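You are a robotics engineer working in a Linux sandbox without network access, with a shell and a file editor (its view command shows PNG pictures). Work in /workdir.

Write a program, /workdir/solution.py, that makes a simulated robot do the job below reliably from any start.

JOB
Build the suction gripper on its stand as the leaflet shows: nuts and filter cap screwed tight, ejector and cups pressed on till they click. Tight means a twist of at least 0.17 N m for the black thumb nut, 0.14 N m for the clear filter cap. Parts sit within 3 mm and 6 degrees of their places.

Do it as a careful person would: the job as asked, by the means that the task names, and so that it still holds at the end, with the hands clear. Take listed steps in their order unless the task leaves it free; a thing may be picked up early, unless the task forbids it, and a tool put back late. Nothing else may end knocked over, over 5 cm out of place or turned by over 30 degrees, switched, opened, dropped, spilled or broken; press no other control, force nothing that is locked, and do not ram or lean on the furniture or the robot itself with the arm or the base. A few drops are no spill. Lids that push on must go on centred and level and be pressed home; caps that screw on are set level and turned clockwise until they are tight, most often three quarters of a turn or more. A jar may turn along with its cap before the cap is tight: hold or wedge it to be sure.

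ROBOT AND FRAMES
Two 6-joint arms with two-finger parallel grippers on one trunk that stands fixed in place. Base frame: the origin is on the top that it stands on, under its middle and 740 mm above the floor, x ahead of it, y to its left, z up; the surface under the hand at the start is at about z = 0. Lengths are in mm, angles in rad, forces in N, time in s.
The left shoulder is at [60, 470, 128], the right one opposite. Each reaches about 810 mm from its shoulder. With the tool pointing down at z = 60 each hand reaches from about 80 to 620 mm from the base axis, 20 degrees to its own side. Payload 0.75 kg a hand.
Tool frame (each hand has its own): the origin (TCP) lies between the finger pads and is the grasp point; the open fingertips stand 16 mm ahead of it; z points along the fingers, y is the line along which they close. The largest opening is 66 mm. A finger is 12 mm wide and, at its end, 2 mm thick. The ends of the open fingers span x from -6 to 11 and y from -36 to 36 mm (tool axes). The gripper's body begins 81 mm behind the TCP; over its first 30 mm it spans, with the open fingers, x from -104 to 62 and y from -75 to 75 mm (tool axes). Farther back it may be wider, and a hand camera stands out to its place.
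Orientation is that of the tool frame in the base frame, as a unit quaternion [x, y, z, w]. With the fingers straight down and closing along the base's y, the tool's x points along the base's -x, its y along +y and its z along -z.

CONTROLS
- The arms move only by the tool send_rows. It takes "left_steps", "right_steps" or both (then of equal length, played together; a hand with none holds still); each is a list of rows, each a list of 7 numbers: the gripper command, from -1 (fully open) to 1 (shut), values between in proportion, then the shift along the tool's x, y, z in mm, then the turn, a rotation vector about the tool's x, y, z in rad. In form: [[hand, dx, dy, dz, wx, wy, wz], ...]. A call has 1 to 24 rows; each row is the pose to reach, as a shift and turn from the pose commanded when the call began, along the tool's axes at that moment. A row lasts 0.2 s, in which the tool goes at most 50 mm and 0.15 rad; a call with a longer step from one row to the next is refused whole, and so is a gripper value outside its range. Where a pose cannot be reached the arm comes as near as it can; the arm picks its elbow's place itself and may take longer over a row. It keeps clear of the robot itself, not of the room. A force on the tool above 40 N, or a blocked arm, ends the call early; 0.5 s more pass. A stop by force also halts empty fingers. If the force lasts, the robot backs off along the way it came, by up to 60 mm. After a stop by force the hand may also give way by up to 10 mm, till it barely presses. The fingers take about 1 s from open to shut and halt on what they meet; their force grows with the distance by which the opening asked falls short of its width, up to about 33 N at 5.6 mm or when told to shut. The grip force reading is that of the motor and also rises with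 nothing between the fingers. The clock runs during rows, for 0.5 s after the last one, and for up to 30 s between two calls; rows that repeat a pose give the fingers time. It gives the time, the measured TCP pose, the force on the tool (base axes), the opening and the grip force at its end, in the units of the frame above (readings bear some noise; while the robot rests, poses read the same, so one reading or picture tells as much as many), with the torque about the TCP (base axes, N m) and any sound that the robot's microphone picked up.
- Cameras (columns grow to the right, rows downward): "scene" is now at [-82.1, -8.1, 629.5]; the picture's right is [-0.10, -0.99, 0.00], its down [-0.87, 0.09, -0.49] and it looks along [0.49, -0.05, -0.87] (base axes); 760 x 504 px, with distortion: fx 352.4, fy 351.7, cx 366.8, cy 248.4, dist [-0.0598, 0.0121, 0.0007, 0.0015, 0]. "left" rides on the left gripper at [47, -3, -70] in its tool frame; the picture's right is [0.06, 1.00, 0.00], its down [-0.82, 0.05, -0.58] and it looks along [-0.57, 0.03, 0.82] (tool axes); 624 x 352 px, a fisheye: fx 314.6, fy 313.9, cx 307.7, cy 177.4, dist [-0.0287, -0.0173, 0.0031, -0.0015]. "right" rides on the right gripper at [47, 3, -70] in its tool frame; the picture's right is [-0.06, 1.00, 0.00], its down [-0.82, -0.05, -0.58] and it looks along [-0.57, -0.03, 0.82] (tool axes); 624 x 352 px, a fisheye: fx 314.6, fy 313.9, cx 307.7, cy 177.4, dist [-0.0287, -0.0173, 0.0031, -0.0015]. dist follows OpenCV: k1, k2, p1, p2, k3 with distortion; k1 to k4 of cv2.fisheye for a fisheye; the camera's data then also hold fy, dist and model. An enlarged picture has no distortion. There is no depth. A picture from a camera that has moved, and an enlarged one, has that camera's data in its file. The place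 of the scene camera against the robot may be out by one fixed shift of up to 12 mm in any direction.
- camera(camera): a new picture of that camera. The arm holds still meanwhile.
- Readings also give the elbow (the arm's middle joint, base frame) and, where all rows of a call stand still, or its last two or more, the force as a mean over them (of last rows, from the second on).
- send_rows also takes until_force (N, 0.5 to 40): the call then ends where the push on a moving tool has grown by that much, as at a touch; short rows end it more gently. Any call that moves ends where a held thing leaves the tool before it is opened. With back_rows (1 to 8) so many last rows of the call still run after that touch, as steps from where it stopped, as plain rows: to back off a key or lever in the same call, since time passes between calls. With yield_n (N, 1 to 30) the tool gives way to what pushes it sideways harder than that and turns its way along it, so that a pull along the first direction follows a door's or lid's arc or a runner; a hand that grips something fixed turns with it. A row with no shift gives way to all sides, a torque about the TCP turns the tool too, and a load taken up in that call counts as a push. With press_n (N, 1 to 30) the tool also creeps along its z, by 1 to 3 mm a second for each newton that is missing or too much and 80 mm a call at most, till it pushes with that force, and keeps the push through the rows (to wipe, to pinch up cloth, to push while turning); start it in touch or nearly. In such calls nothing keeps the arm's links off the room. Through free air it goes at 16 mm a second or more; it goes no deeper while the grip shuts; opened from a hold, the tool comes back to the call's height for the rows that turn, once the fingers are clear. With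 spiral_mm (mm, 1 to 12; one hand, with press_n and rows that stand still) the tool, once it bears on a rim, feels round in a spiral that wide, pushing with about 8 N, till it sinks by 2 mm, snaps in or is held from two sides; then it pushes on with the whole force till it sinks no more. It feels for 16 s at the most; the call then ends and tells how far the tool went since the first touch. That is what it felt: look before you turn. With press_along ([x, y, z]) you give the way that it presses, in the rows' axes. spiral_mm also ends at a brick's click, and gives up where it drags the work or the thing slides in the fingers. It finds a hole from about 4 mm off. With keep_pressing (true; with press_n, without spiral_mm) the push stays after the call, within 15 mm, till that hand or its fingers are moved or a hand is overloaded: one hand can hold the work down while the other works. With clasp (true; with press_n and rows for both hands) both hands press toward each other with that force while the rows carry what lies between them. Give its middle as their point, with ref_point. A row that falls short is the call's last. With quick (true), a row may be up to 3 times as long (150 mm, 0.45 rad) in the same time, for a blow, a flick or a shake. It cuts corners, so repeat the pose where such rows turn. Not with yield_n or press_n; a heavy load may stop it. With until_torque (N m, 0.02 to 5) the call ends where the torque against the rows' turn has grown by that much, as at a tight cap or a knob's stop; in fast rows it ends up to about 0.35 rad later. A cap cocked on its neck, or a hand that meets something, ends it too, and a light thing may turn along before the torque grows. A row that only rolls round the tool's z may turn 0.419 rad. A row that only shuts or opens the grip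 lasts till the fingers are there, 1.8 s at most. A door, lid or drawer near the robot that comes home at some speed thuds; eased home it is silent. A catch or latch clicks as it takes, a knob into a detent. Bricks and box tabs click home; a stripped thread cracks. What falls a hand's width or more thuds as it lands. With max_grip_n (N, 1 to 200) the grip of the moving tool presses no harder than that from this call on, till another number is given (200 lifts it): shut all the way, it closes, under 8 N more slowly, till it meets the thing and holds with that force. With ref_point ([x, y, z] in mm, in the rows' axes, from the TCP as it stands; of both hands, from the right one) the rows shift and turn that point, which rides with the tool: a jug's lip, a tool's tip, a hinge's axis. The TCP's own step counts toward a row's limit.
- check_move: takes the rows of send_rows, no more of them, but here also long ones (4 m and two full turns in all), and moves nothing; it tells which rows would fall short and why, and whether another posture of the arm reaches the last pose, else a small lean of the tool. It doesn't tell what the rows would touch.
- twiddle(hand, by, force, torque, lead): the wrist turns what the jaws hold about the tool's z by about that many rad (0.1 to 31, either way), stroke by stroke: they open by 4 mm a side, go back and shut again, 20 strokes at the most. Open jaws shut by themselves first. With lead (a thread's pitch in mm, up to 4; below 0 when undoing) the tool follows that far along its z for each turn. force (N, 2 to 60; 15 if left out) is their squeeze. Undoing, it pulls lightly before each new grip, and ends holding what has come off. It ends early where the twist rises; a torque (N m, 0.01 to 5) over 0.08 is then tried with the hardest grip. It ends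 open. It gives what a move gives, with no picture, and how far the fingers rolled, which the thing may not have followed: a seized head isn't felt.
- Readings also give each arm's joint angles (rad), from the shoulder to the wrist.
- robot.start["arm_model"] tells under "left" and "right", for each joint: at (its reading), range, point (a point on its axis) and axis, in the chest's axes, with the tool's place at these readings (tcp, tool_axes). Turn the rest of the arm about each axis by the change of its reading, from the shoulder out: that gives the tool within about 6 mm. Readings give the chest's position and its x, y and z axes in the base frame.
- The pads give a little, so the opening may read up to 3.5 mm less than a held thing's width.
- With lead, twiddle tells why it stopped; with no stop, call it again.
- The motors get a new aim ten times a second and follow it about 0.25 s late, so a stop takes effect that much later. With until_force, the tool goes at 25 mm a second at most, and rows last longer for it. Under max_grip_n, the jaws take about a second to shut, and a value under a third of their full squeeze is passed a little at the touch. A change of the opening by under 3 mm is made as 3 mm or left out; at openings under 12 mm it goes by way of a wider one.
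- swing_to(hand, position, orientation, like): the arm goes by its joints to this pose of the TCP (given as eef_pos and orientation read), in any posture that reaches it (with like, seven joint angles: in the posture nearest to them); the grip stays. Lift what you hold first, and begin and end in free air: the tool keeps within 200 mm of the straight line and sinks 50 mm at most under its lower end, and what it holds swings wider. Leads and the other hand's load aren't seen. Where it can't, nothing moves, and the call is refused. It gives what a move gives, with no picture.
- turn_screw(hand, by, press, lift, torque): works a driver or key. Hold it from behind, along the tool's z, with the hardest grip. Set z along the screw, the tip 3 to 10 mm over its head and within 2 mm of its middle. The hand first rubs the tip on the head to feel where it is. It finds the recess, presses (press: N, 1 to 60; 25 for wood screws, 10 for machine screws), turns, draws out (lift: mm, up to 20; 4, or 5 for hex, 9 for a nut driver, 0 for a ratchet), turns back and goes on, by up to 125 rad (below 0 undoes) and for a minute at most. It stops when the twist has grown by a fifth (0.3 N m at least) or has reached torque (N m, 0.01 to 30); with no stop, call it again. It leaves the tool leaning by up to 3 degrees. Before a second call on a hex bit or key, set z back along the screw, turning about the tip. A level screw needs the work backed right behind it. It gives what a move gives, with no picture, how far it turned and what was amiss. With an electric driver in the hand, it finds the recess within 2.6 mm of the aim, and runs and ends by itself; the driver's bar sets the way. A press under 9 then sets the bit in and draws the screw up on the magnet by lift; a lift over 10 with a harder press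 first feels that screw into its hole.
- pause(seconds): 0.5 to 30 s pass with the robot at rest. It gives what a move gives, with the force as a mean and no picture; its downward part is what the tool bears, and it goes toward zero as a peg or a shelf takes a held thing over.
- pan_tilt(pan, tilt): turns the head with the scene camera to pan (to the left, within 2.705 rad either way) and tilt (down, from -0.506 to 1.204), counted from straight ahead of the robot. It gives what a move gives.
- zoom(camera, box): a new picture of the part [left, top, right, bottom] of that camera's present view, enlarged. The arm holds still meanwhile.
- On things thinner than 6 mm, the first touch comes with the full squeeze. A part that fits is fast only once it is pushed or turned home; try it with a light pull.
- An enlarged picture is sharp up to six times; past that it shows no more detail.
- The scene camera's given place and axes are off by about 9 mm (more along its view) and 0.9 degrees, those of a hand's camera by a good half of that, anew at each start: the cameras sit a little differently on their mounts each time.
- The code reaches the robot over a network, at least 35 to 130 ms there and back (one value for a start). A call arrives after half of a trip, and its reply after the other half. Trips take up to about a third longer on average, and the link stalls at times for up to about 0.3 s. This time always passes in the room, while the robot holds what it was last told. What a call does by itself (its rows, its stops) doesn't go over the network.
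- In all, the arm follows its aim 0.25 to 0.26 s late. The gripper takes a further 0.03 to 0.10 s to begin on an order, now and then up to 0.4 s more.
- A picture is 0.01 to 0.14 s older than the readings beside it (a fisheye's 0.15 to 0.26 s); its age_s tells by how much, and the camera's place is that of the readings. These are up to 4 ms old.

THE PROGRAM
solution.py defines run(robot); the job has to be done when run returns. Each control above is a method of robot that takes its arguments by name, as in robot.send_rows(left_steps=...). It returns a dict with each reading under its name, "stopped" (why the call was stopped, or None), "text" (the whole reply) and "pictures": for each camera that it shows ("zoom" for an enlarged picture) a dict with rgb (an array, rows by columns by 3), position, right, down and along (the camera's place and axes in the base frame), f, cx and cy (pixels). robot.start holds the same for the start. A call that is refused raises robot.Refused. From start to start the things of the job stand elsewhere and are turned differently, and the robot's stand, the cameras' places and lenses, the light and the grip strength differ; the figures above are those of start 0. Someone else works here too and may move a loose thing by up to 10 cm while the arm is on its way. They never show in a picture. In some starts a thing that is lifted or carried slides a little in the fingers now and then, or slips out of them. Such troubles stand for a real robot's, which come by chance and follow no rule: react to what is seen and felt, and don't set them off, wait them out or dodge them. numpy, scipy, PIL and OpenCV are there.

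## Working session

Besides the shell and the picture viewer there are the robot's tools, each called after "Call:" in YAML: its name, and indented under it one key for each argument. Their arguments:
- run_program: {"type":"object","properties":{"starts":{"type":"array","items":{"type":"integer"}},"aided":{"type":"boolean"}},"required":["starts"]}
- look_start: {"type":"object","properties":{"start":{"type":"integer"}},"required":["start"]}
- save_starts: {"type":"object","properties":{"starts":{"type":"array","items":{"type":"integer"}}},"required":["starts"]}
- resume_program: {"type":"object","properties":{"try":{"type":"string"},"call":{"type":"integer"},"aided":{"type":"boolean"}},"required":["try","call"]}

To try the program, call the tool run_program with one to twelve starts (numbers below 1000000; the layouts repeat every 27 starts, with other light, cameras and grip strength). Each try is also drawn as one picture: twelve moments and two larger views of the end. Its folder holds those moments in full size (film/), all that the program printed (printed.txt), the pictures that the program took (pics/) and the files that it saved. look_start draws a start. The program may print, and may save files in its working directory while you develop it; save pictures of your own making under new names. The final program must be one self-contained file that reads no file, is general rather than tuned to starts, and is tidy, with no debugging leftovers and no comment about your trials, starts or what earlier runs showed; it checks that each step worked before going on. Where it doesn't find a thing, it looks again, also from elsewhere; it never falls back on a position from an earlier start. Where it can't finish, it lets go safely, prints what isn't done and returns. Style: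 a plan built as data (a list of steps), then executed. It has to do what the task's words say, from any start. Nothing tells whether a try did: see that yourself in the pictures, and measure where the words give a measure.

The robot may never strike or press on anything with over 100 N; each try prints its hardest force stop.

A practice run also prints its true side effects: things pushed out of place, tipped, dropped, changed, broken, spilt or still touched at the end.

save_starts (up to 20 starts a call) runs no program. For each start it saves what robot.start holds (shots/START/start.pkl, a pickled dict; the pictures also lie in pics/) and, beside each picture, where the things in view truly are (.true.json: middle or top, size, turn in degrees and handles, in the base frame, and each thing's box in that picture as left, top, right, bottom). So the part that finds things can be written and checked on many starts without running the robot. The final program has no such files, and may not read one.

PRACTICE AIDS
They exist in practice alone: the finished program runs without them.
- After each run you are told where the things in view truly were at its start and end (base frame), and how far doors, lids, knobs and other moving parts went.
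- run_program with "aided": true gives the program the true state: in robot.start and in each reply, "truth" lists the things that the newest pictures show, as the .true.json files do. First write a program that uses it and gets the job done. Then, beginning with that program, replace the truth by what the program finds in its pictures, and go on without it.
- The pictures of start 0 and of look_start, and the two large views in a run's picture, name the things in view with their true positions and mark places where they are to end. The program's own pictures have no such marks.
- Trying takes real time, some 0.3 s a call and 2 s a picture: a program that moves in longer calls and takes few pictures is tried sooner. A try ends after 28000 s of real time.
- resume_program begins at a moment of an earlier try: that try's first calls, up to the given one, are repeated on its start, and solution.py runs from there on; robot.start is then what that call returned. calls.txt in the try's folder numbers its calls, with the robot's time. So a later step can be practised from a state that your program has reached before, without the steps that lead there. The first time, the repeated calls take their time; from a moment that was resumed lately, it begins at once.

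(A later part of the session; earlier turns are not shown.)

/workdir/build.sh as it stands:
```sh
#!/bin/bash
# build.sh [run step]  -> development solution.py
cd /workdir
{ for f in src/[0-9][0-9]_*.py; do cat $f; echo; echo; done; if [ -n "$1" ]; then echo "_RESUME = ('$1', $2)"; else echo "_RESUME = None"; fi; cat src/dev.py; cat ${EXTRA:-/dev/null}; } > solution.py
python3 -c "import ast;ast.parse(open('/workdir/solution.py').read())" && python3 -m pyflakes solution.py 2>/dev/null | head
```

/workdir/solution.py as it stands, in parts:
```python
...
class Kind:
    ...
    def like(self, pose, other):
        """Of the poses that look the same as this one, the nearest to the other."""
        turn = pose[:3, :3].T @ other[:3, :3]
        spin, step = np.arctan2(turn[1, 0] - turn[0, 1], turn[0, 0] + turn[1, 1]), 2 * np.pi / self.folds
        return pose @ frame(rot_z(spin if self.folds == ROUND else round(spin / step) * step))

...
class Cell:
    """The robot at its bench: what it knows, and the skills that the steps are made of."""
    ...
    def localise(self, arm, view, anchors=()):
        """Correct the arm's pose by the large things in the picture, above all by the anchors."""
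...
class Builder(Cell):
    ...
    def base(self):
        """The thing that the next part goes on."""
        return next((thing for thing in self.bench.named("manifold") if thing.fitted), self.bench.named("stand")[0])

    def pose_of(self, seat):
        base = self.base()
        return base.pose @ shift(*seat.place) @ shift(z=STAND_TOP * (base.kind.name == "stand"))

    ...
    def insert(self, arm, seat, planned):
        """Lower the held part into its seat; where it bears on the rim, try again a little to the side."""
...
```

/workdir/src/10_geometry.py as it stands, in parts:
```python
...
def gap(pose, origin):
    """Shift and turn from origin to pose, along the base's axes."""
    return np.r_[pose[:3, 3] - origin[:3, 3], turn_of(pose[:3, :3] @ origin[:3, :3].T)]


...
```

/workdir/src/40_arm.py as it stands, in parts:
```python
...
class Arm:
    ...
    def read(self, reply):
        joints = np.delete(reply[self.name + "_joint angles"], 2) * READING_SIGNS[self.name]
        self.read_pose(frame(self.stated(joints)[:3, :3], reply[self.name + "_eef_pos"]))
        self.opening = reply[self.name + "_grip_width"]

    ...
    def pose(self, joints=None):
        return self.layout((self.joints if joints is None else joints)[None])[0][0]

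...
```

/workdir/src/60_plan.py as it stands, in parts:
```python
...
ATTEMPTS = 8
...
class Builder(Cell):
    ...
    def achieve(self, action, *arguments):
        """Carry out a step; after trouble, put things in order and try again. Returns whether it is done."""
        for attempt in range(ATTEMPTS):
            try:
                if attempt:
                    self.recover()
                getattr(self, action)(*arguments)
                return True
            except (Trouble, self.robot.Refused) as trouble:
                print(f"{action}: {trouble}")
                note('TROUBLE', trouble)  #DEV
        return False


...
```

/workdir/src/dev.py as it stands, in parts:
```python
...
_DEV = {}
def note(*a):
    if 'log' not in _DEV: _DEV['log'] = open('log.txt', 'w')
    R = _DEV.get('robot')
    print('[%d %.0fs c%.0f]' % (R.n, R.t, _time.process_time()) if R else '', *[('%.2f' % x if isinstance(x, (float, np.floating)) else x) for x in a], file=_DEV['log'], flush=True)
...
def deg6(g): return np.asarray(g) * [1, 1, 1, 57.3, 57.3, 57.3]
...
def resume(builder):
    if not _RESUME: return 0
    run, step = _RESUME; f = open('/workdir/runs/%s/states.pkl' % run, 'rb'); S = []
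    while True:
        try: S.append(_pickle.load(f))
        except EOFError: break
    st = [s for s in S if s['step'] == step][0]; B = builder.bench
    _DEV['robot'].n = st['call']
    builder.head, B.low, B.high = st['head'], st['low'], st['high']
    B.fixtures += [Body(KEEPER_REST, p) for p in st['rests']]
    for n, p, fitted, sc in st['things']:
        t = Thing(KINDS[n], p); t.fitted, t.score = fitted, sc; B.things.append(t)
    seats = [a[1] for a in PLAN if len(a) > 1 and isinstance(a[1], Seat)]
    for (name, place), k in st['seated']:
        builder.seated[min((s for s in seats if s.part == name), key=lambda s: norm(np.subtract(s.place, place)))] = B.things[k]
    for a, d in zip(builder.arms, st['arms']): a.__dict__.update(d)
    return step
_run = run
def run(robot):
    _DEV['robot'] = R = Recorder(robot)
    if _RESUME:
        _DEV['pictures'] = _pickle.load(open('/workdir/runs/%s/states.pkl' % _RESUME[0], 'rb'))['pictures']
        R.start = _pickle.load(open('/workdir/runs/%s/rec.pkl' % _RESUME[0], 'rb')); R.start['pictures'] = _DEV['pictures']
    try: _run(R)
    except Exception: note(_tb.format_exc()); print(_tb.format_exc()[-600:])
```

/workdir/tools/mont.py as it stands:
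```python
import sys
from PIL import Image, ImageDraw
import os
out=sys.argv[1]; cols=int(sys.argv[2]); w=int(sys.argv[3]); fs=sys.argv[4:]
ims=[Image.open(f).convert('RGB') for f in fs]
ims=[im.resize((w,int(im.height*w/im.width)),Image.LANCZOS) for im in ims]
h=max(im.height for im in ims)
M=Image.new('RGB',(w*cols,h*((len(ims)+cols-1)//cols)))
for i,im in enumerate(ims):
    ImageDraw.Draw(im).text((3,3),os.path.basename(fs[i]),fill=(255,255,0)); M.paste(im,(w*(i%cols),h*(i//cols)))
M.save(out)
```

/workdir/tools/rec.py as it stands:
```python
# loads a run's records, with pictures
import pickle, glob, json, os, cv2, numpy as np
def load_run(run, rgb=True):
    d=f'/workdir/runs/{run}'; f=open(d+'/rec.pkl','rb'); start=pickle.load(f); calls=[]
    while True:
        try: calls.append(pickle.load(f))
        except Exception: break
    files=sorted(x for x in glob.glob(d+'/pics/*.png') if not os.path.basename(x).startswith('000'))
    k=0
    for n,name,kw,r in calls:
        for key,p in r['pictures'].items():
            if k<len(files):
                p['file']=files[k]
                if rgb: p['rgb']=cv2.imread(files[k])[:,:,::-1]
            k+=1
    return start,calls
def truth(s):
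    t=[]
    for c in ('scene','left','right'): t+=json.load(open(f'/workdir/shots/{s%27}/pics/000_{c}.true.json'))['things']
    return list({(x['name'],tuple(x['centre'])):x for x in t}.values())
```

View /tmp/a.png

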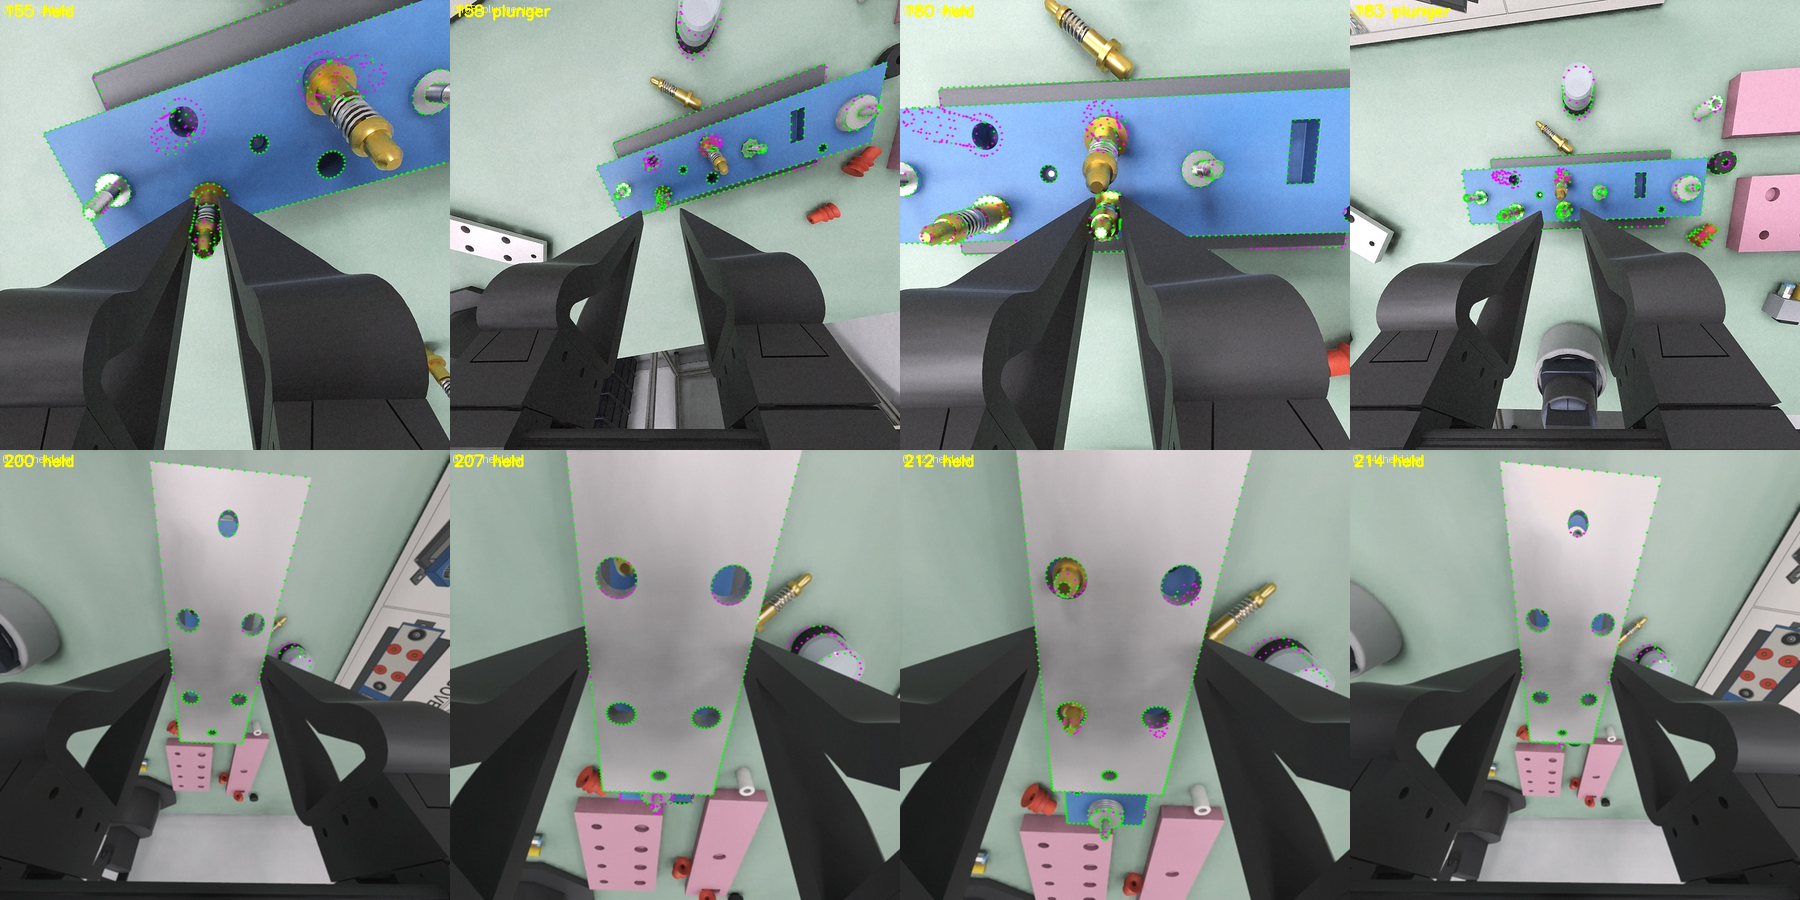

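```bash
cd /workdir; python3 - <<'E'
def sub(f,a,b,n=1):
    s=open(f).read(); assert s.count(a)>=1,(f,a); open(f,'w').write(s.replace(a,b) if n==0 else s.replace(a,b,n))
sub('src/dev.py','''    for a, d in zip(builder.arms, st['arms']): a.__dict__.update(d)
''','''    for a, d in zip(builder.arms, st['arms']):
        a.__dict__.update(d); was = a.joints; a.read(_DEV['now']); a.aim = a.joints
        note('resumed', a.name, deg6(gap(a.pose(), a.pose(was))))
''')
sub('src/dev.py','''    if _RESUME:
        _DEV['pic''','''    if _RESUME:
        _DEV['now'] = robot.start
        _DEV['pic''')
sub('src/60_plan.py','''        for attempt in range(ATTEMPTS):
            try:''','''        for attempt in range(ATTEMPTS):
            if attempt > 2: break  #DEV
            try:''')
E
./build.sh
```

```text
(no output)
```

Call:
run_program:
  starts: [0,3,4,5]

```text
start 0: the program ran to its end; ended at 486 s after 320 calls; force stops 0; side effects: none; picture: runs/020_start0/film.png
truly, at the start (base frame, mm): blue manifold middle [228.0, 283.0, 23.0], turned -70.0 degrees; keeper plate middle [372.0, 337.0, 16.0], turned -95.0 degrees; white filter middle [394.0, -463.0, 11.0], turned 176.0 degrees; brass plunger middle [378.0, -38.0, 28.0], turned 132.0 degrees; brass plunger middle [69.0, -18.0, 28.0], turned -166.0 degrees; brass plunger middle [410.0, -103.0, 28.0], turned -139.0 degrees; brass plunger middle [275.0, -398.0, 28.0], turned -137.0 degrees; black thumb nut middle [186.0, -165.0, 8.0], turned 23.0 degrees; black thumb nut middle [204.0, -49.0, 8.0], turned 32.0 degrees; clear filter cap middle [470.0, -174.0, 18.0], turned 10.0 degrees; vacuum ejector middle [95.0, -278.0, 9.0], turned -141.0 degrees; red suction cup middle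 [201.0, -1.0, 10.0], turned 153.0 degrees; red suction cup middle [331.0, -416.0, 10.0], turned 6.0 degrees; red suction cup middle [213.0, -123.0, 10.0], turned -35.0 degrees; red suction cup middle [159.0, -59.0, 10.0], turned -91.0 degrees; keeper rest middle [372.0, 337.0, 6.0], turned -95.0 degrees
truly, at the end (base frame, mm): blue manifold middle [295.0, 29.0, 51.0], turned -90.0 degrees; keeper plate middle [372.0, 337.0, 16.0], turned -95.0 degrees; white filter middle [394.0, -463.0, 11.0], turned 176.0 degrees; brass plunger middle [260.0, 191.0, 7.0], turned 73.0 degrees; brass plunger middle [280.0, 96.0, 64.0], turned -1.0 degrees; brass plunger middle [312.0, 97.0, 64.0], turned -63.0 degrees; brass plunger middle [312.0, 47.0, 64.0], turned 118.0 degrees; black thumb nut middle [186.0, -165.0, 8.0], turned 23.0 degrees; black thumb nut middle [204.0, -49.0, 8.0], turned 32.0 degrees; clear filter cap middle [470.0, -174.0, 18.0], turned 10.0 degrees; vacuum ejector middle [95.0, -278.0, 9.0], turned -141.0 degrees; red suction cup middle [201.0, -1.0, 10.0], turned 153.0 degrees; red suction cup middle [331.0, -416.0, 10.0], turned 6.0 degrees; red suction cup middle [213.0, -123.0, 10.0], turned -35.0 degrees; red suction cup middle [159.0, -59.0, 10.0], turned -91.0 degrees; fittings holder middle [380.0, -260.0, 7.0], turned -90.0 degrees
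put: the manifold doesn't go into its seat
put: the plunger isn't where it was
put: row 1 steps farther than a row can; nothing moved
put: row 1 steps farther than a row can; nothing moved
put: row 1 steps farther than a row can; nothing moved

start 3: the program ran to its end; ended at 442 s after 276 calls; force stops 1, the hardest at 40 N; side effects: none; picture: runs/020_start3/film.png
truly, at the start (base frame, mm): blue manifold middle [75.0, 235.0, 23.0], turned -104.0 degrees; keeper plate middle [227.0, 306.0, 16.0], turned -127.0 degrees; white filter middle [330.0, -162.0, 11.0], turned 82.0 degrees; brass plunger middle [95.0, -42.0, 28.0], turned -163.0 degrees; brass plunger middle [395.0, -219.0, 28.0], turned -71.0 degrees; brass plunger middle [46.0, -66.0, 28.0], turned 167.0 degrees; brass plunger middle [297.0, -463.0, 28.0], turned -155.0 degrees; black thumb nut middle [272.0, -187.0, 8.0], turned -147.0 degrees; black thumb nut middle [382.0, -459.0, 8.0], turned 170.0 degrees; clear filter cap middle [348.0, -21.0, 18.0], turned 131.0 degrees; vacuum ejector middle [84.0, -302.0, 9.0], turned -20.0 degrees; red suction cup middle [130.0, -138.0, 10.0], turned 104.0 degrees; red suction cup middle [286.0, -355.0, 10.0], turned -11.0 degrees; red suction cup middle [187.0, -176.0, 10.0], turned 40.0 degrees; red suction cup middle [333.0, -417.0, 24.0], turned 24.0 degrees; leaflet middle [520.0, 101.0, 133.0], turned -88.0 degrees
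truly, at the end (base frame, mm): blue manifold middle [245.0, -21.0, 51.0], turned -90.0 degrees; keeper plate middle [259.0, 236.0, 4.0], turned -140.0 degrees; white filter middle [330.0, -162.0, 11.0], turned 82.0 degrees; brass plunger middle [261.0, -3.0, 64.0], turned 33.0 degrees; brass plunger middle [261.0, 47.0, 64.0], turned 101.0 degrees; brass plunger middle [229.0, -3.0, 64.0], turned 34.0 degrees; brass plunger middle [229.0, 47.0, 64.0], turned 11.0 degrees; black thumb nut middle [272.0, -187.0, 8.0], turned -147.0 degrees; black thumb nut middle [382.0, -459.0, 8.0], turned 170.0 degrees; clear filter cap middle [348.0, -21.0, 18.0], turned 131.0 degrees; vacuum ejector middle [84.0, -302.0, 9.0], turned -20.0 degrees; red suction cup middle [130.0, -138.0, 10.0], turned 104.0 degrees; red suction cup middle [286.0, -355.0, 10.0], turned -11.0 degrees; red suction cup middle [187.0, -176.0, 10.0], turned 40.0 degrees; red suction cup middle [333.0, -417.0, 24.0], turned 24.0 degrees; keeper rest middle [235.0, 297.0, 6.0], turned -127.0 degrees
put: the keeper doesn't go into its seat
put: the keeper slipped out of the fingers
put: the fingers didn't close on the keeper as they should

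start 4: the program ran to its end; ended at 115 s after 83 calls; force stops 0; side effects: none; picture: runs/020_start4/film.png
truly, at the start (base frame, mm): blue manifold middle [6.0, 293.0, 23.0], turned -12.0 degrees; keeper plate middle [286.0, 254.0, 16.0], turned -98.0 degrees; white filter middle [112.0, -12.0, 11.0], turned 108.0 degrees; brass plunger middle [400.0, -214.0, 28.0], turned 48.0 degrees; brass plunger middle [41.0, -127.0, 28.0], turned -128.0 degrees; brass plunger middle [-47.0, -129.0, 28.0], turned -140.0 degrees; brass plunger middle [487.0, -175.0, 28.0], turned -180.0 degrees; black thumb nut middle [96.0, -92.0, 8.0], turned 123.0 degrees; black thumb nut middle [277.0, 71.0, 8.0], turned -161.0 degrees; clear filter cap middle [342.0, -326.0, 18.0], turned -40.0 degrees; vacuum ejector middle [250.0, -455.0, 9.0], turned -179.0 degrees; red suction cup middle [123.0, 117.0, 14.0], turned -150.0 degrees; red suction cup middle [339.0, -419.0, 10.0], turned -180.0 degrees; red suction cup middle [259.0, 8.0, 10.0], turned -68.0 degrees; red suction cup middle [223.0, -222.0, 10.0], turned 112.0 degrees; keeper rest middle [286.0, 254.0, 6.0], turned -98.0 degrees
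truly, at the end (base frame, mm): blue manifold middle [6.0, 293.0, 23.0], turned -12.0 degrees; keeper plate middle [286.0, 254.0, 16.0], turned -98.0 degrees; white filter middle [112.0, -12.0, 11.0], turned 108.0 degrees; brass plunger middle [400.0, -214.0, 28.0], turned 48.0 degrees; brass plunger middle [41.0, -127.0, 28.0], turned -128.0 degrees; brass plunger middle [-47.0, -129.0, 28.0], turned -140.0 degrees; brass plunger middle [487.0, -175.0, 28.0], turned -180.0 degrees; black thumb nut middle [96.0, -92.0, 8.0], turned 123.0 degrees; black thumb nut middle [277.0, 71.0, 8.0], turned -161.0 degrees; clear filter cap middle [342.0, -326.0, 18.0], turned -40.0 degrees; vacuum ejector middle [250.0, -455.0, 9.0], turned -179.0 degrees; red suction cup middle [123.0, 117.0, 14.0], turned -150.0 degrees; red suction cup middle [339.0, -419.0, 10.0], turned -180.0 degrees; red suction cup middle [259.0, 9.0, 10.0], turned 7.0 degrees; red suction cup middle [223.0, -222.0, 10.0], turned 112.0 degrees; keeper rest middle [286.0, 254.0, 6.0], turned -98.0 degrees
clear_stand: the fingers didn't close on the cup as they should
clear_stand: the fingers didn't close on the cup as they should
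clear_stand: the fingers didn't close on the cup as they should

start 5: the program ran to its end; ended at 702 s after 412 calls; force stops 0; side effects: gr filter is still touched; gr filter does not stay where it was left; picture: runs/020_start5/film.png
truly, at the start (base frame, mm): blue manifold middle [216.0, 270.0, 23.0], turned 48.0 degrees; keeper plate middle [400.0, 215.0, 16.0], turned -104.0 degrees; white filter middle [446.0, -490.0, 11.0], turned -97.0 degrees; brass plunger middle [358.0, -32.0, 28.0], turned 131.0 degrees; brass plunger middle [556.0, -266.0, 28.0], turned -21.0 degrees; brass plunger middle [310.0, -539.0, 28.0], turned 97.0 degrees; brass plunger middle [119.0, 12.0, 28.0], turned 123.0 degrees; black thumb nut middle [358.0, -100.0, 8.0], turned 97.0 degrees; black thumb nut middle [265.0, -38.0, 20.0], turned 93.0 degrees; clear filter cap middle [205.0, -436.0, 18.0], turned 4.0 degrees; vacuum ejector middle [452.0, -397.0, 28.0], turned -6.0 degrees; red suction cup middle [147.0, -270.0, 10.0], turned 26.0 degrees; red suction cup middle [318.0, -436.0, 10.0], turned 108.0 degrees; red suction cup middle [369.0, -248.0, 24.0], turned 85.0 degrees; red suction cup middle [405.0, -138.0, 10.0], turned 91.0 degrees; plunger holder middle [260.0, -310.0, 9.0], turned -90.0 degrees
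truly, at the end (base frame, mm): blue manifold middle [295.0, -22.0, 51.0], turned -90.0 degrees; keeper plate middle [295.0, 21.0, 55.0], turned 90.0 degrees; white filter middle [165.0, 0.0, 49.0], turned -96.0 degrees; brass plunger middle [279.0, 46.0, 64.0], turned 145.0 degrees; brass plunger middle [311.0, 46.0, 64.0], turned 139.0 degrees; black thumb nut middle [295.0, 82.0, 72.0], turned 140.0 degrees; clear filter cap middle [205.0, -436.0, 18.0], turned 4.0 degrees; vacuum ejector middle [452.0, -397.0, 28.0], turned -6.0 degrees; red suction cup middle [147.0, -270.0, 10.0], turned 26.0 degrees; red suction cup middle [318.0, -436.0, 10.0], turned 108.0 degrees; red suction cup middle [369.0, -248.0, 24.0], turned 85.0 degrees; red suction cup middle [405.0, -138.0, 10.0], turned 91.0 degrees; keeper rest middle [399.0, 216.0, 6.0], turned -104.0 degrees; plunger holder middle [260.0, -310.0, 9.0], turned -90.0 degrees; fittings holder middle [387.0, -298.0, 7.0], turned -91.0 degrees; leaflet middle [577.0, 56.0, 133.0], turned -91.0 degrees
put: the keeper doesn't go into its seat
put: the filter isn't seen in the fingers
put: the filter isn't seen in the fingers
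put: the filter isn't seen in the fingers
```

```bash
cd /workdir; cat > tools/lg.sh <<'E'
#!/bin/bash
# lg.sh run from to [pattern to drop]
awk -v a=$2 -v b=$3 '{n=substr($1,2)+0; if(n>=a&&n<=b)print}' /workdir/runs/$1/log.txt | grep -v -E "${4:-   settle}" | sed -E 's/ c[0-9]+\]/]/; s/\[ +/[/g; s/  +/ /g; s/-0\. /0 /g; s/ 0\. / 0 /g' | cut -c1-${W:-170}
E
chmod +x tools/lg.sh; tools/lg.sh 020_start0 29 125 "settle|measure"
```

```text
[29 44s] localise 0.85 ['manifo', 'stand', 'wide t', 'long t'] [1.2 0 -0.2 0.1 0 0 ]
[29 44s] STEP 1 clear_stand [Seat(part='plunger', place=(-68.0, 16.0, 8), depth=12, enough=3.0), Seat(part='nut', place=(-104.0, 0.0, 31), depth=15, enough=12), Seat(part
[29 44s] STEP 2 put Seat(part='manifold', place=(0, 0, 0), depth=15, enough=3.0)
[29 44s] plan left 0.43 [228. 286. 23.] final w 56 tilts [8, 8]
[30 48s] move left cost 0.81 [229. 282. 76.] [2.6 -0.1 1.9 -0.3 -0.7 0.2]
[31 48s] localise 0.84 ['manifo', 'stand', 'wide t', 'long t', 'keeper'] [-2. 0 0.3 -0.1 0.2 0.1]
[31 48s] refind manifold [0.89] [0.4 -0.4 0.1 0 0 0 ]
[33 50s] refind manifold [0.93] [0.6 0.3 0.4 0 0.1 0 ]
[34 53s] at grip [-1.5 -1.5 0.1 0 0.2 0.1]
[36 54s] shut 55.70 33.00 [-1.2 -0.9 -0.5 0.1 0 0 ]
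[40 61s] move left cost 0.78 [220. 61. 111.] [4. 0.4 -2.8 0.5 -0.6 0.1]
[41 61s] localise 0.88 ['stand', 'wide t', 'long t'] [1.3 -1. -0.4 0.1 -0.1 0.1]
[42 64s] move left cost 0.42 [295. 26. 96.] [1.8 1.4 -4.6 0.6 0 0.3]
[43 64s] line up [2.5 2.5 36.9 0.8 0 0.3]
[46 69s] line up [1.1 0.9 23.9 0 0.1 0.3]
[49 74s] line up [0.6 0.4 17.5 -0.1 0 0.2]
[50 77s] push 1.12 [0.3, 0.6, 1.5]
[50 77s] sunk [-0.4 0.1 16.4 0 0 0.2] [0.3, 0.6, 1.5]
[51 77s] localise 0.86 ['stand', 'wide t', 'long t'] [0. 2. -0.2 0.4 0.3 -0.1]
[51 77s] seen [0.3 2.7 16.3 0.4 0.2 0.1]
[53 80s] line up [-1.2 3.6 24.9 0.9 0.7 0.3]
[56 85s] line up [0.6 0.6 18.5 0.6 0 0 ]
[57 85s] line up [0.6 0.5 18.9 0.6 0 0 ]
[58 88s] push 2.54 [0.8, -1.6, 5.2]
[59 90s] push -0.01 [1.0, -1.5, 4.3]
[59 90s] sunk [1.8 -5.1 16.2 -1. -0.7 -0.3] [1.0, -1.5, 4.3]
[60 90s] localise 0.90 ['stand', 'wide t', 'long t'] [1.3 0.4 -1. -0.4 0.2 -0.6]
[60 90s] seen [3.9 -4. 15.7 -0.2 -0.6 -0.8]
[62 93s] line up [2.1 0.7 16.1 0.4 -0.2 -0.7]
[65 98s] line up [0.9 0.6 17.9 0.1 -0.1 -0.2]
[68 104s] line up [0.6 0.8 19.2 0.2 -0.1 0.3]
[69 106s] push 3.72 [1.8, -1.2, 3.6]
[70 109s] push 0.00 [0.5, -1.5, 3.8]
[70 109s] sunk [1. -6.5 15.3 -1.4 -0.6 0.2] [0.5, -1.5, 3.8]
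[71 109s] localise 0.92 ['stand', 'wide t', 'long t'] [-0.1 0 0.1 0 -0.1 0 ]
[71 109s] seen [1.7 -5.9 15.5 -0.2 -0.5 0.2]
[73 111s] line up [0.1 -4.1 19.9 0.7 -0.1 0.3]
[77 118s] line up [-0.3 1.5 15.6 0.3 0.1 -0.1]
[81 126s] line up [1.6 0.8 19.1 0.2 -0.2 -0.1]
[85 136s] push 2.90 [1.2, -1.2, 4.1]
[86 138s] push -0.01 [1.4, -1.6, 3.6]
[86 138s] sunk [1.4 -4.8 15.5 -1.6 -0.7 -0.3] [1.4, -1.6, 3.6]
[87 138s] localise 0.92 ['stand', 'wide t', 'long t'] [0.1 0.1 0.5 0.2 0 0 ]
[87 138s] seen [2.3 -4.1 16.1 -0.1 -0.8 -0.2]
[89 140s] line up [-1.2 -0.5 16.6 0.6 -0.4 -0.1]
[93 148s] line up [2.4 2.4 17.7 0.5 0.2 0.2]
[97 155s] line up [0.9 0.2 18.4 0.2 -0.1 0.1]
[98 158s] push 2.30 [1.7, -0.8, 6.6]
[99 160s] push -0.02 [0.7, -2.7, 4.6]
[99 160s] sunk [2.9 -5.1 16.1 -1.3 -0.7 0 ] [0.7, -2.7, 4.6]
[100 160s] localise 0.93 ['stand', 'wide t', 'long t'] [-0.1 -0.4 -0.6 -0.1 -0.1 0.1]
[100 160s] seen [3.7 -4.9 15.4 -0.2 -0.8 0.1]
[102 162s] line up [2.3 0 16.2 0.6 -0.2 0.2]
[104 165s] line up [0.5 0.3 16.7 0.4 0.2 -0.2]
[105 168s] push 1.20 [0.2, 0.3, 7.2]
[105 168s] sunk [1. -6.1 15.4 -1.2 -0.5 -0.5] [0.2, 0.3, 7.2]
[106 168s] localise 0.93 ['stand', 'wide t', 'long t'] [-0.1 0.1 0.2 0 0 0. ]
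[106 168s] seen [1.6 -5.5 15.3 -0.2 -0.6 -0.3]
[107 170s] TROUBLE the manifold doesn't go into its seat
[109 176s] move left cost 1.11 [230. 282. 66.] [6.5 3.1 -3.4 -0.1 -0.2 -0.4]
[110 176s] localise 0.79 ['stand', 'wide t', 'long t', 'keeper'] [-1.7 -0.6 -0.1 0 0 0.1]
[115 185s] refind manifold [0.92] [0.6 0.7 0 0 0 0.1]
[116 189s] move left cost 0.69 [380. 430. 250.] [2. 1.9 -4. 0 0.2 -0.3]
[125 189s] survey [('manifold', 0.92, [229.0, 285.0, 24.0]), ('wide tray', 1.01, [259.0, -259.0, 9.0]), ('long tray', 1.01, [379.0, -259.0, 7.0]), ('keeper', 0.71, [372.0
[125 189s] plan left 0.43 [229. 285. 24.] final w 56 tilts [7, 8]
```

```bash
cd /workdir; tools/lg.sh 020_start0 126 330 "settle|measure|move|localise|line up|refind"; python3 tools/mont.py /tmp/a.png 3 620 runs/020_start0/dbg/{0043,0049,0051,0057,0060,0068}*.jpg
```

```text
[130 199s] at grip [0.4 -1.4 -0.6 0.4 0 -0.1]
[132 201s] shut 55.70 33.00 [0. -1.2 -0.8 0.5 -0.1 -0.2]
[149 229s] push 4.39 [0.4, 0.8, 2.2]
[150 231s] push 0.00 [0.5, -0.1, 3.3]
[150 231s] sunk [-0.2 -0.7 16.2 -0.2 -0.1 0 ] [0.5, -0.1, 3.3]
[151 231s] seen [2.2 3.2 15.9 -0.1 0.2 -0.7]
[157 242s] push 2.93 [0.4, -0.8, 4.3]
[158 244s] push -0.00 [1.0, -1.3, 3.6]
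[158 244s] sunk [1.3 -5.1 16.1 -1.5 -0.6 0 ] [1.0, -1.3, 3.6]
[159 244s] seen [2.2 -4.8 16.2 -0.2 -0.7 0 ]
[163 249s] push 1.14 [0.7, -1.1, 4.5]
[163 249s] sunk [1.4 -6.4 16. -0.8 -0.8 0 ] [0.7, -1.1, 4.5]
[164 249s] seen [2.2 -5.9 16. -0.2 -0.8 0 ]
[171 261s] push 5.48 [0.1, 1.4, -2.0]
[172 262s] push 1.98 [-2.4, 4.8, 4.5]
[173 264s] push 0.21 [-2.5, 3.5, 4.1]
[173 264s] sunk [0 -0.1 1.3 -0.4 0 -0.6] [-2.5, 3.5, 4.1]
[174 264s] seen [0.7 1.4 1. -0.6 0 -0.6]
[177 268s] seated [0.5 -0.3 0.2 0.1 0 0.1]
[177 268s] STEP 3 put Seat(part='plunger', place=(-68.0, 16.0, 8), depth=12, enough=3.0)
[177 268s] plan left 0.52 [377. -37. 27.] final w 9.60 tilts [15, 15]
[189 294s] at grip [0.3 0.4 3. -0.5 -0.3 -0.1]
[191 295s] shut 8.40 33.50 [-0.8 0.8 0.6 -0.1 -0.2 -0.1]
[205 316s] push 13.62 [-0.9, 2.9, 7.5]
[205 316s] sunk [0.8 -2.3 0.3 -0.3 -0.5 -0.2] [-0.9, 2.9, 7.5]
[206 316s] seen [1.2 -5.8 -2. -3.5 -1.1 0 ]
[209 320s] TROUBLE the plunger isn't where it was
[219 325s] survey [('wide tray', 1.01, [259.0, -259.0, 9.0]), ('long tray', 1.01, [379.0, -259.0, 7.0]), ('keeper', 0.71, [372.0, 339.0, 16.0]), ('leaflet', 0.81, [561.0,
[219 325s] plan right 0.73 [409. -102. 28.] final w 9.60 tilts [22, 23]
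[224 340s] at grip [0.9 0.2 0.2 0.2 0 0. ]
[226 341s] shut 8.40 32.70 [0.7 -0.2 -0.3 0.1 0.1 0 ]
[239 364s] push 14.21 [-2.7, -2.1, 11.1]
[239 364s] sunk [0.9 1. 0.7 0.4 -0.3 -0.3] [-2.7, -2.1, 11.1]
[240 364s] seen [0.3 0.2 0.2 0.1 -0.1 0 ]
[243 368s] seated [0.6 0.4 -0.5 -0.1 0.1 0 ]
[243 368s] STEP 4 put Seat(part='plunger', place=(-18.0, 16.0, 8), depth=12, enough=3.0)
[243 368s] plan right 0.49 [274. -397. 28.] final w 9.60 tilts [8, 8]
[248 379s] at grip [0.9 0.5 0.6 0.3 0 0.3]
[250 380s] shut 8.40 33.00 [0.5 0.2 0 0.2 0.2 0.1]
[261 397s] push 16.07 [-1.7, -1.4, 11.2]
[261 397s] sunk [0.8 -0.2 -0.1 0.2 -0.2 -0.1] [-1.7, -1.4, 11.2]
[262 397s] seen [0.4 0 -0.2 0.2 -0.3 0 ]
[265 402s] seated [0.3 -0.2 -0.9 0.4 0.1 0 ]
[265 402s] STEP 5 put Seat(part='plunger', place=(-68.0, -16.0, 8), depth=12, enough=3.0)
[265 402s] plan left 0.82 [69. -17. 28.] final w 9.60 tilts [23, 22]
[272 420s] at grip [-1. -0.5 0.1 0.2 0 -0.2]
[274 421s] shut 8.60 32.90 [-1.7 -0.4 -0.3 0.2 0.2 -0.1]
[287 444s] push 14.68 [-3.5, 5.4, 13.0]
[287 444s] sunk [-1.3 -0.7 -2.5 -0.5 0.2 -0.7] [-3.5, 5.4, 13.0]
[288 444s] seen [-0.2 -0.7 0.5 -0.9 0.8 0 ]
[291 449s] seated [0.1 -0.2 0.1 0.6 -0.2 0 ]
[291 449s] STEP 6 put Seat(part='plunger', place=(-18.0, -16.0, 8), depth=12, enough=3.0)
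[291 449s] plan left inf [260. 193. 7.] final w 9.60 tilts [85, 180]
[293 458s] TEXT send_rows left hand out of reach, approached as far as the arm can: row 11 (row 11: joint 6 at its end (1 is at the shoulder); short by 6.0 mm and 0.175 r
[305 465s] survey [('wide tray', 1.01, [259.0, -259.0, 9.0]), ('long tray', 1.01, [379.0, -259.0, 7.0]), ('keeper', 0.71, [372.0, 339.0, 16.0]), ('leaflet', 0.81, [561.0,
[305 465s] plan left inf [260. 193. 7.] final w 9.60 tilts [85, 180]
[306 472s] TEXT send_rows left hand out of reach, approached as far as the arm can: row 24 (row 24: joint 6 at its end (1 is at the shoulder); short by 7.0 mm and 0.157 r
[318 479s] survey [('wide tray', 1.01, [259.0, -259.0, 9.0]), ('long tray', 1.01, [379.0, -259.0, 7.0]), ('keeper', 0.71, [372.0, 339.0, 16.0]), ('leaflet', 0.81, [561.0,
[318 479s] plan left inf [260. 193. 7.] final w 9.60 tilts [85, 180]
[319 486s] TEXT send_rows left hand out of reach, approached as far as the arm can: row 24 (row 24: joint 6 at its end (1 is at the shoulder); short by 7.0 mm and 0.157 r
```

View /tmp/a.png

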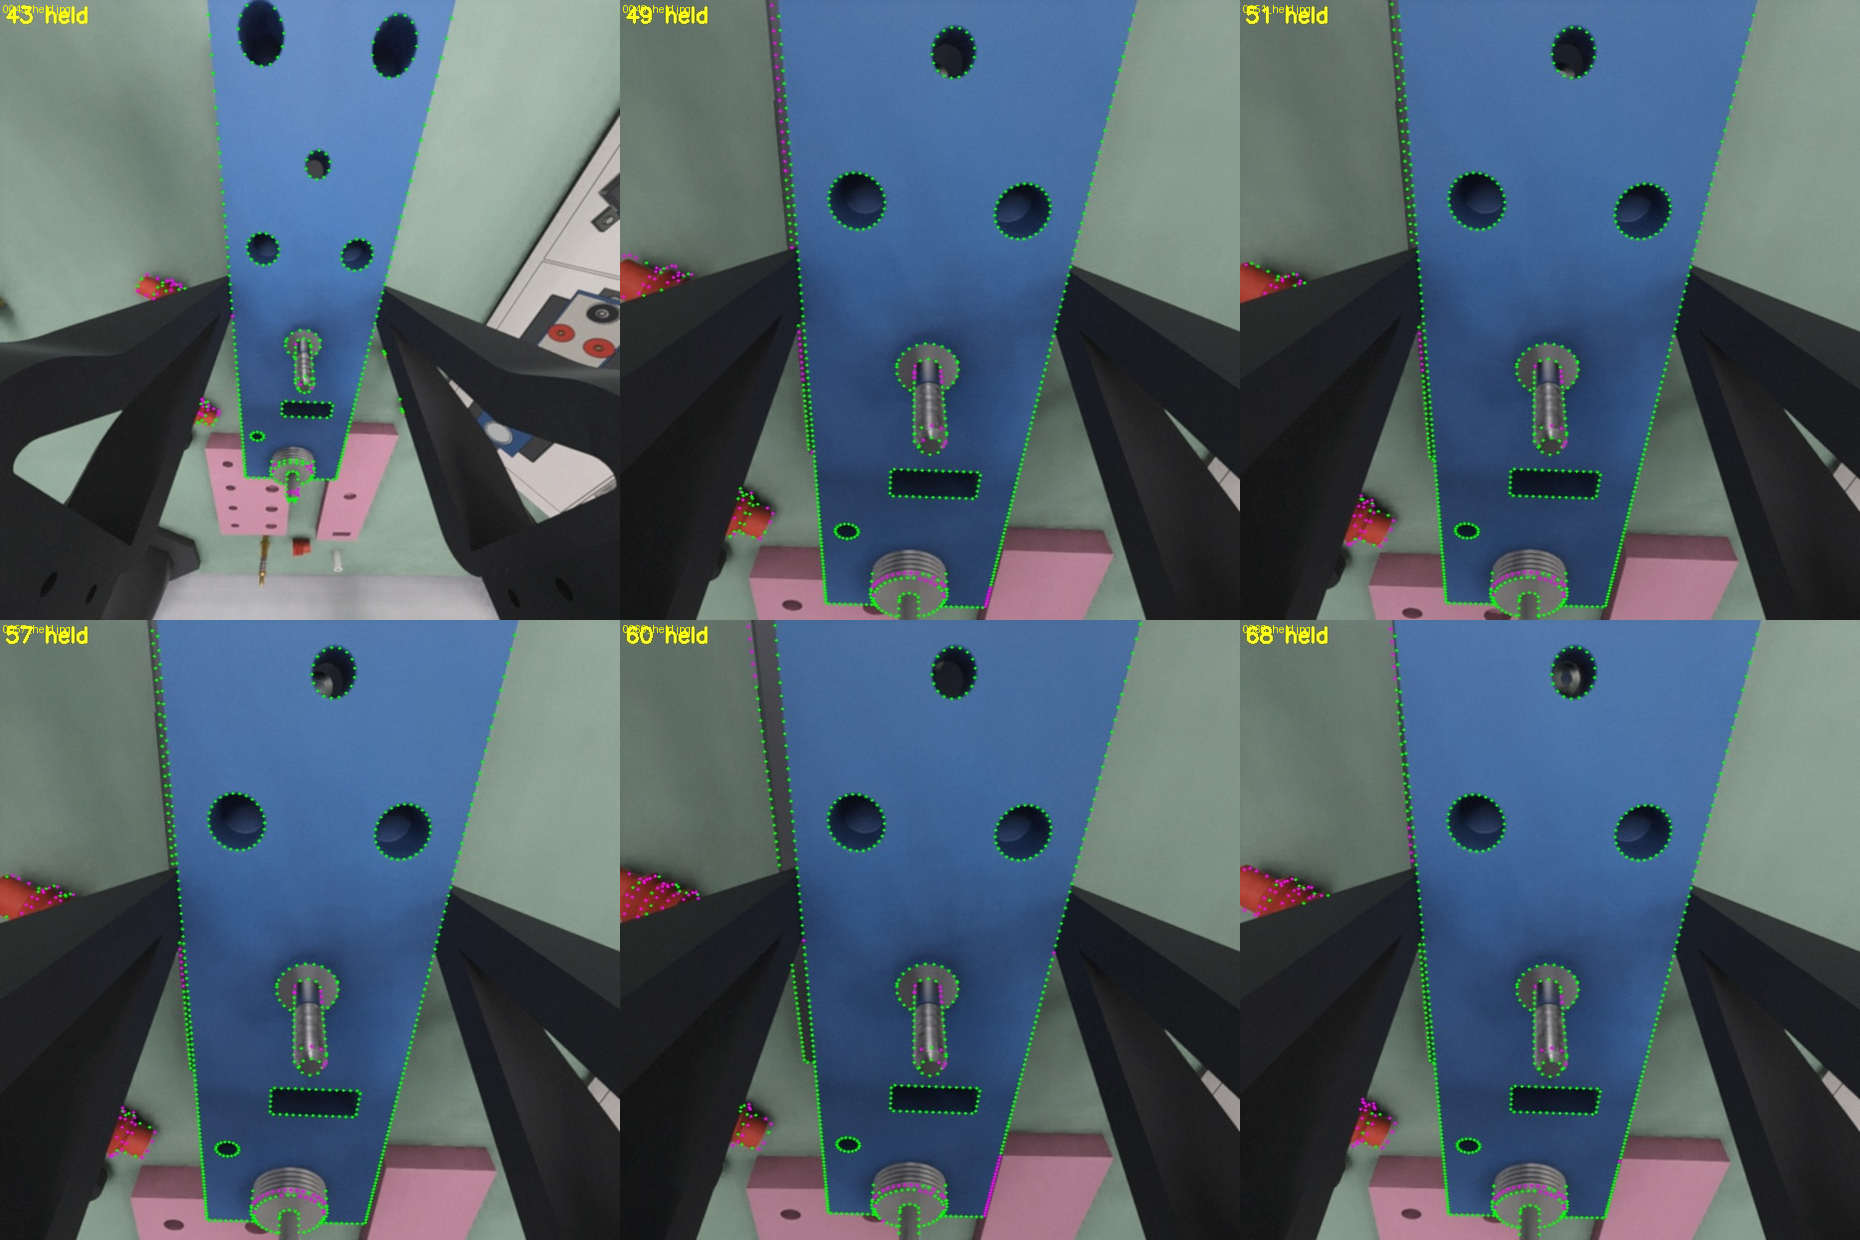

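```bash
cd /workdir; cat > tools/replay.py <<'E'
# replays a run's recorded replies through that run's own solution.py (or the present one), in /tmp/rp
import sys, os, pickle, glob, cv2, numpy as np, types
sys.path.insert(0,'/workdir/tools')
from rec import load_run, truth
class End(BaseException): pass
class Fake:
    class Refused(Exception): pass
    def __init__(s, run, upto=10**9):
        s.start, s.calls = load_run(run, False); s.k=0; s.upto=upto
    def __getattr__(s, name):
        def call(**kw):
            if s.k>=len(s.calls) or s.calls[s.k][0]>s.upto: raise End()
            n, nm, k0, r = s.calls[s.k]; s.k+=1
            if nm!=name: print('diverged at',n,nm,name); raise End()
            r=dict(r); r['pictures']={c:dict(p,rgb=cv2.imread(p['file'])[:,:,::-1]) for c,p in r['pictures'].items()}
            return r
        return call
def load(run, own=True):
    os.makedirs('/tmp/rp',exist_ok=True); os.chdir('/tmp/rp'); os.system('rm -rf /tmp/rp/*')
    m=types.ModuleType('sol'); f=f'/workdir/runs/{run}/solution.py' if own else '/workdir/solution.py'
    sys.modules['sol']=m
    exec(compile(open(f).read(),f,'exec'),m.__dict__); m.show0=m.show; m.show=lambda *a:None
    return m
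def play(m, run, upto=10**9):
    try: m.run(Fake(run,upto))
    except End: pass
E
cat > /tmp/r1.py <<'E'
import sys; sys.path.insert(0,'/workdir/tools')
from replay import *
run=sys.argv[1]; m=load(run)
old=m.Cell.measure
def measure(self,arm,view):
    old(self,arm,view)
    if not arm.part.kind.small and arm.pose()[1,3]<150:
        import copy
        keep=(arm.fix,view.pose); n0=m.note; m.note=lambda *a:None
        before=arm.pose(); ok=self.localise(arm,view,[self.base()]); after=arm.pose()
        m.note=n0
        print(m._DEV['robot'].n, ok, m.deg6(m.gap(after@arm.hold,before@arm.hold)), 'vs seat',m.deg6(m.gap(after@arm.hold,arm.part.kind.like(self.pose_of(m.MANIFOLD_SEAT),after@arm.hold))))
        arm.fix,view.pose=keep
m.Cell.measure=measure
play(m,run,int(sys.argv[2]))
E
python3 /tmp/r1.py 020_start0 176
```

```text
43 True [ 1.2  0.4 -0.3  0.   0.1 -0. ] vs seat [ 3.6  2.8 36.6  0.8  0.1  0.3]
46 True [ 2.3  2.1  0.9 -0.3  0.3 -0.6] vs seat [ 3.4  2.9 24.8 -0.2  0.4 -0.4]
49 True [ 1.8  1.9  0.3 -0.3  0.3 -0.7] vs seat [ 2.4  2.3 17.8 -0.4  0.3 -0.5]
51 True [ 1.3  0.4 -0.2 -0.3  0.2 -0.6] vs seat [ 1.6  3.1 16.1  0.1  0.4 -0.5]
53 True [ 0.3 -1.1 -1.2 -0.2 -0.   0.1] vs seat [-0.9  2.5 23.7  0.6  0.6  0.4]
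56 True [ 0.9  0.1 -1.1 -0.3  0.1 -0.6] vs seat [ 1.5  0.8 17.4  0.3  0.  -0.6]
57 True [ 1.   0.1 -0.9 -0.3  0.  -0.6] vs seat [ 1.6  0.6 17.9  0.3  0.  -0.6]
60 True [-1.2  0.1  0.3  0.2 -0.2  0.6] vs seat [ 2.7 -3.9 15.9 -0.  -0.8 -0.1]
62 True [-0.6 -0.7 -0.   0.1 -0.2  0.4] vs seat [ 1.5 -1.3 16.1  0.6 -0.4 -0.3]
65 True [-0.5  0.7 -0.3  0.3 -0.1  0. ] vs seat [ 0.4 -0.  17.6  0.4 -0.2 -0.2]
68 True [ 0.1 -0.1 -0.3 -0.  -0.1 -0. ] vs seat [ 0.7 -0.6 18.9  0.2 -0.2  0.3]
71 True [-0.1 -0.2 -0.2 -0.  -0.1  0. ] vs seat [ 1.6 -6.1 15.4 -0.2 -0.6  0.2]
73 True [ 0.1 -0.9 -0.3  0.1 -0.2  0.4] vs seat [ 0.2 -3.7 19.6  0.8 -0.2  0.7]
77 True [ 0.6 -2.2 -3.3 -0.3 -0.2 -0.2] vs seat [ 0.3  0.6 12.3 -0.1 -0.1 -0.3]
81 True [ 0.2 -0.3 -1.1 -0.1 -0.1  0.1] vs seat [ 1.7  1.9 18.1  0.2 -0.3 -0. ]
87 True [-0.   0.   0.1  0.  -0.1 -0. ] vs seat [ 2.2 -4.1 16.2 -0.  -0.9 -0.2]
89 True [-0.4 -1.  -0.7 -0.1 -0.2  0.5] vs seat [-0.3 -1.6 15.9  0.5 -0.6  0.4]
93 True [-0.2 -0.1 -1.3  0.1 -0.2  0. ] vs seat [ 3.4  2.3 16.5  0.5 -0.   0.2]
97 True [-0.5  0.7 -0.4  0.3 -0.1  0. ] vs seat [ 1.8  0.9 18.   0.5 -0.1  0.1]
100 True [-0.  -0.1 -0.1 -0.  -0.   0. ] vs seat [ 3.6 -5.  15.4 -0.2 -0.9  0.1]
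102 True [-0.3 -0.7 -0.1  0.1 -0.   0.5] vs seat [ 0.7 -0.7 16.1  0.7 -0.3  0.6]
104 True [-0.   0.  -0.5  0.1 -0.   0.1] vs seat [-0.8  0.3 16.2  0.5  0.2 -0.2]
106 True [-0.1 -0.1 -0.1 -0.  -0.   0. ] vs seat [ 1.5 -5.7 15.2 -0.2 -0.6 -0.3]
put: the manifold doesn't go into its seat
139 True [ 3.2  1.1 -0.8  0.1  0.1 -0.4] vs seat [ 5.9  3.8 35.3  0.9  0.4 -0.3]
141 True [1.2 1.2 1.3 0.4 0.  0.1] vs seat [ 2.2  1.1 25.6  0.4 -0.1 -0.1]
145 True [ 0.3  3.   0.6  0.2  0.1 -0.1] vs seat [ 2.2  4.3 20.4  0.2  0.1  0.1]
148 True [ 1.9  2.9 -0.2  0.1  0.5 -0.7] vs seat [ 2.5  2.9 20.4 -0.   0.4 -0.7]
151 True [ 0.1  0.3  0.2 -0.   0.1  0. ] vs seat [ 2.3  3.6 16.1 -0.1  0.3 -0.7]
153 True [ 0.7 -1.9 -1.1  0.2 -0.3  0.4] vs seat [ 1.5  3.1 21.3  0.8  0.4 -0.2]
156 True [ 0.6  0.7 -0.5  0.   0.1 -0.1] vs seat [ 0.4  1.1 18.6  0.1  0.2  0. ]
159 True [ 0.   0.   0.1  0.   0.  -0. ] vs seat [ 2.3 -4.7 16.3 -0.2 -0.7 -0. ]
161 True [-0.3 -1.5 -0.9  0.  -0.2  0.4] vs seat [ 0.3 -3.  16.3  0.6 -0.5  0.5]
162 True [-0.1 -0.1 -0.2  0.1  0.1 -0. ] vs seat [ 0.6 -1.7 17.1  0.5 -0.3  0.1]
164 True [-0.  -0.1 -0.1 -0.   0.   0. ] vs seat [ 2.2 -6.  15.9 -0.2 -0.8  0. ]
166 True [-0.1 -1.2 -0.5  0.1 -0.1  0.1] vs seat [ 0.2 -3.1 18.   0.8 -0.4  0.2]
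170 True [-0.3  0.1 -2.6 -0.2  0.   0.1] vs seat [ 0.3  1.3  6.5  0.   0.1 -0.2]
174 True [-0.   0.  -0.1 -0.1  0.   0. ] vs seat [ 0.6  1.4  0.9 -0.6  0.  -0.5]
```

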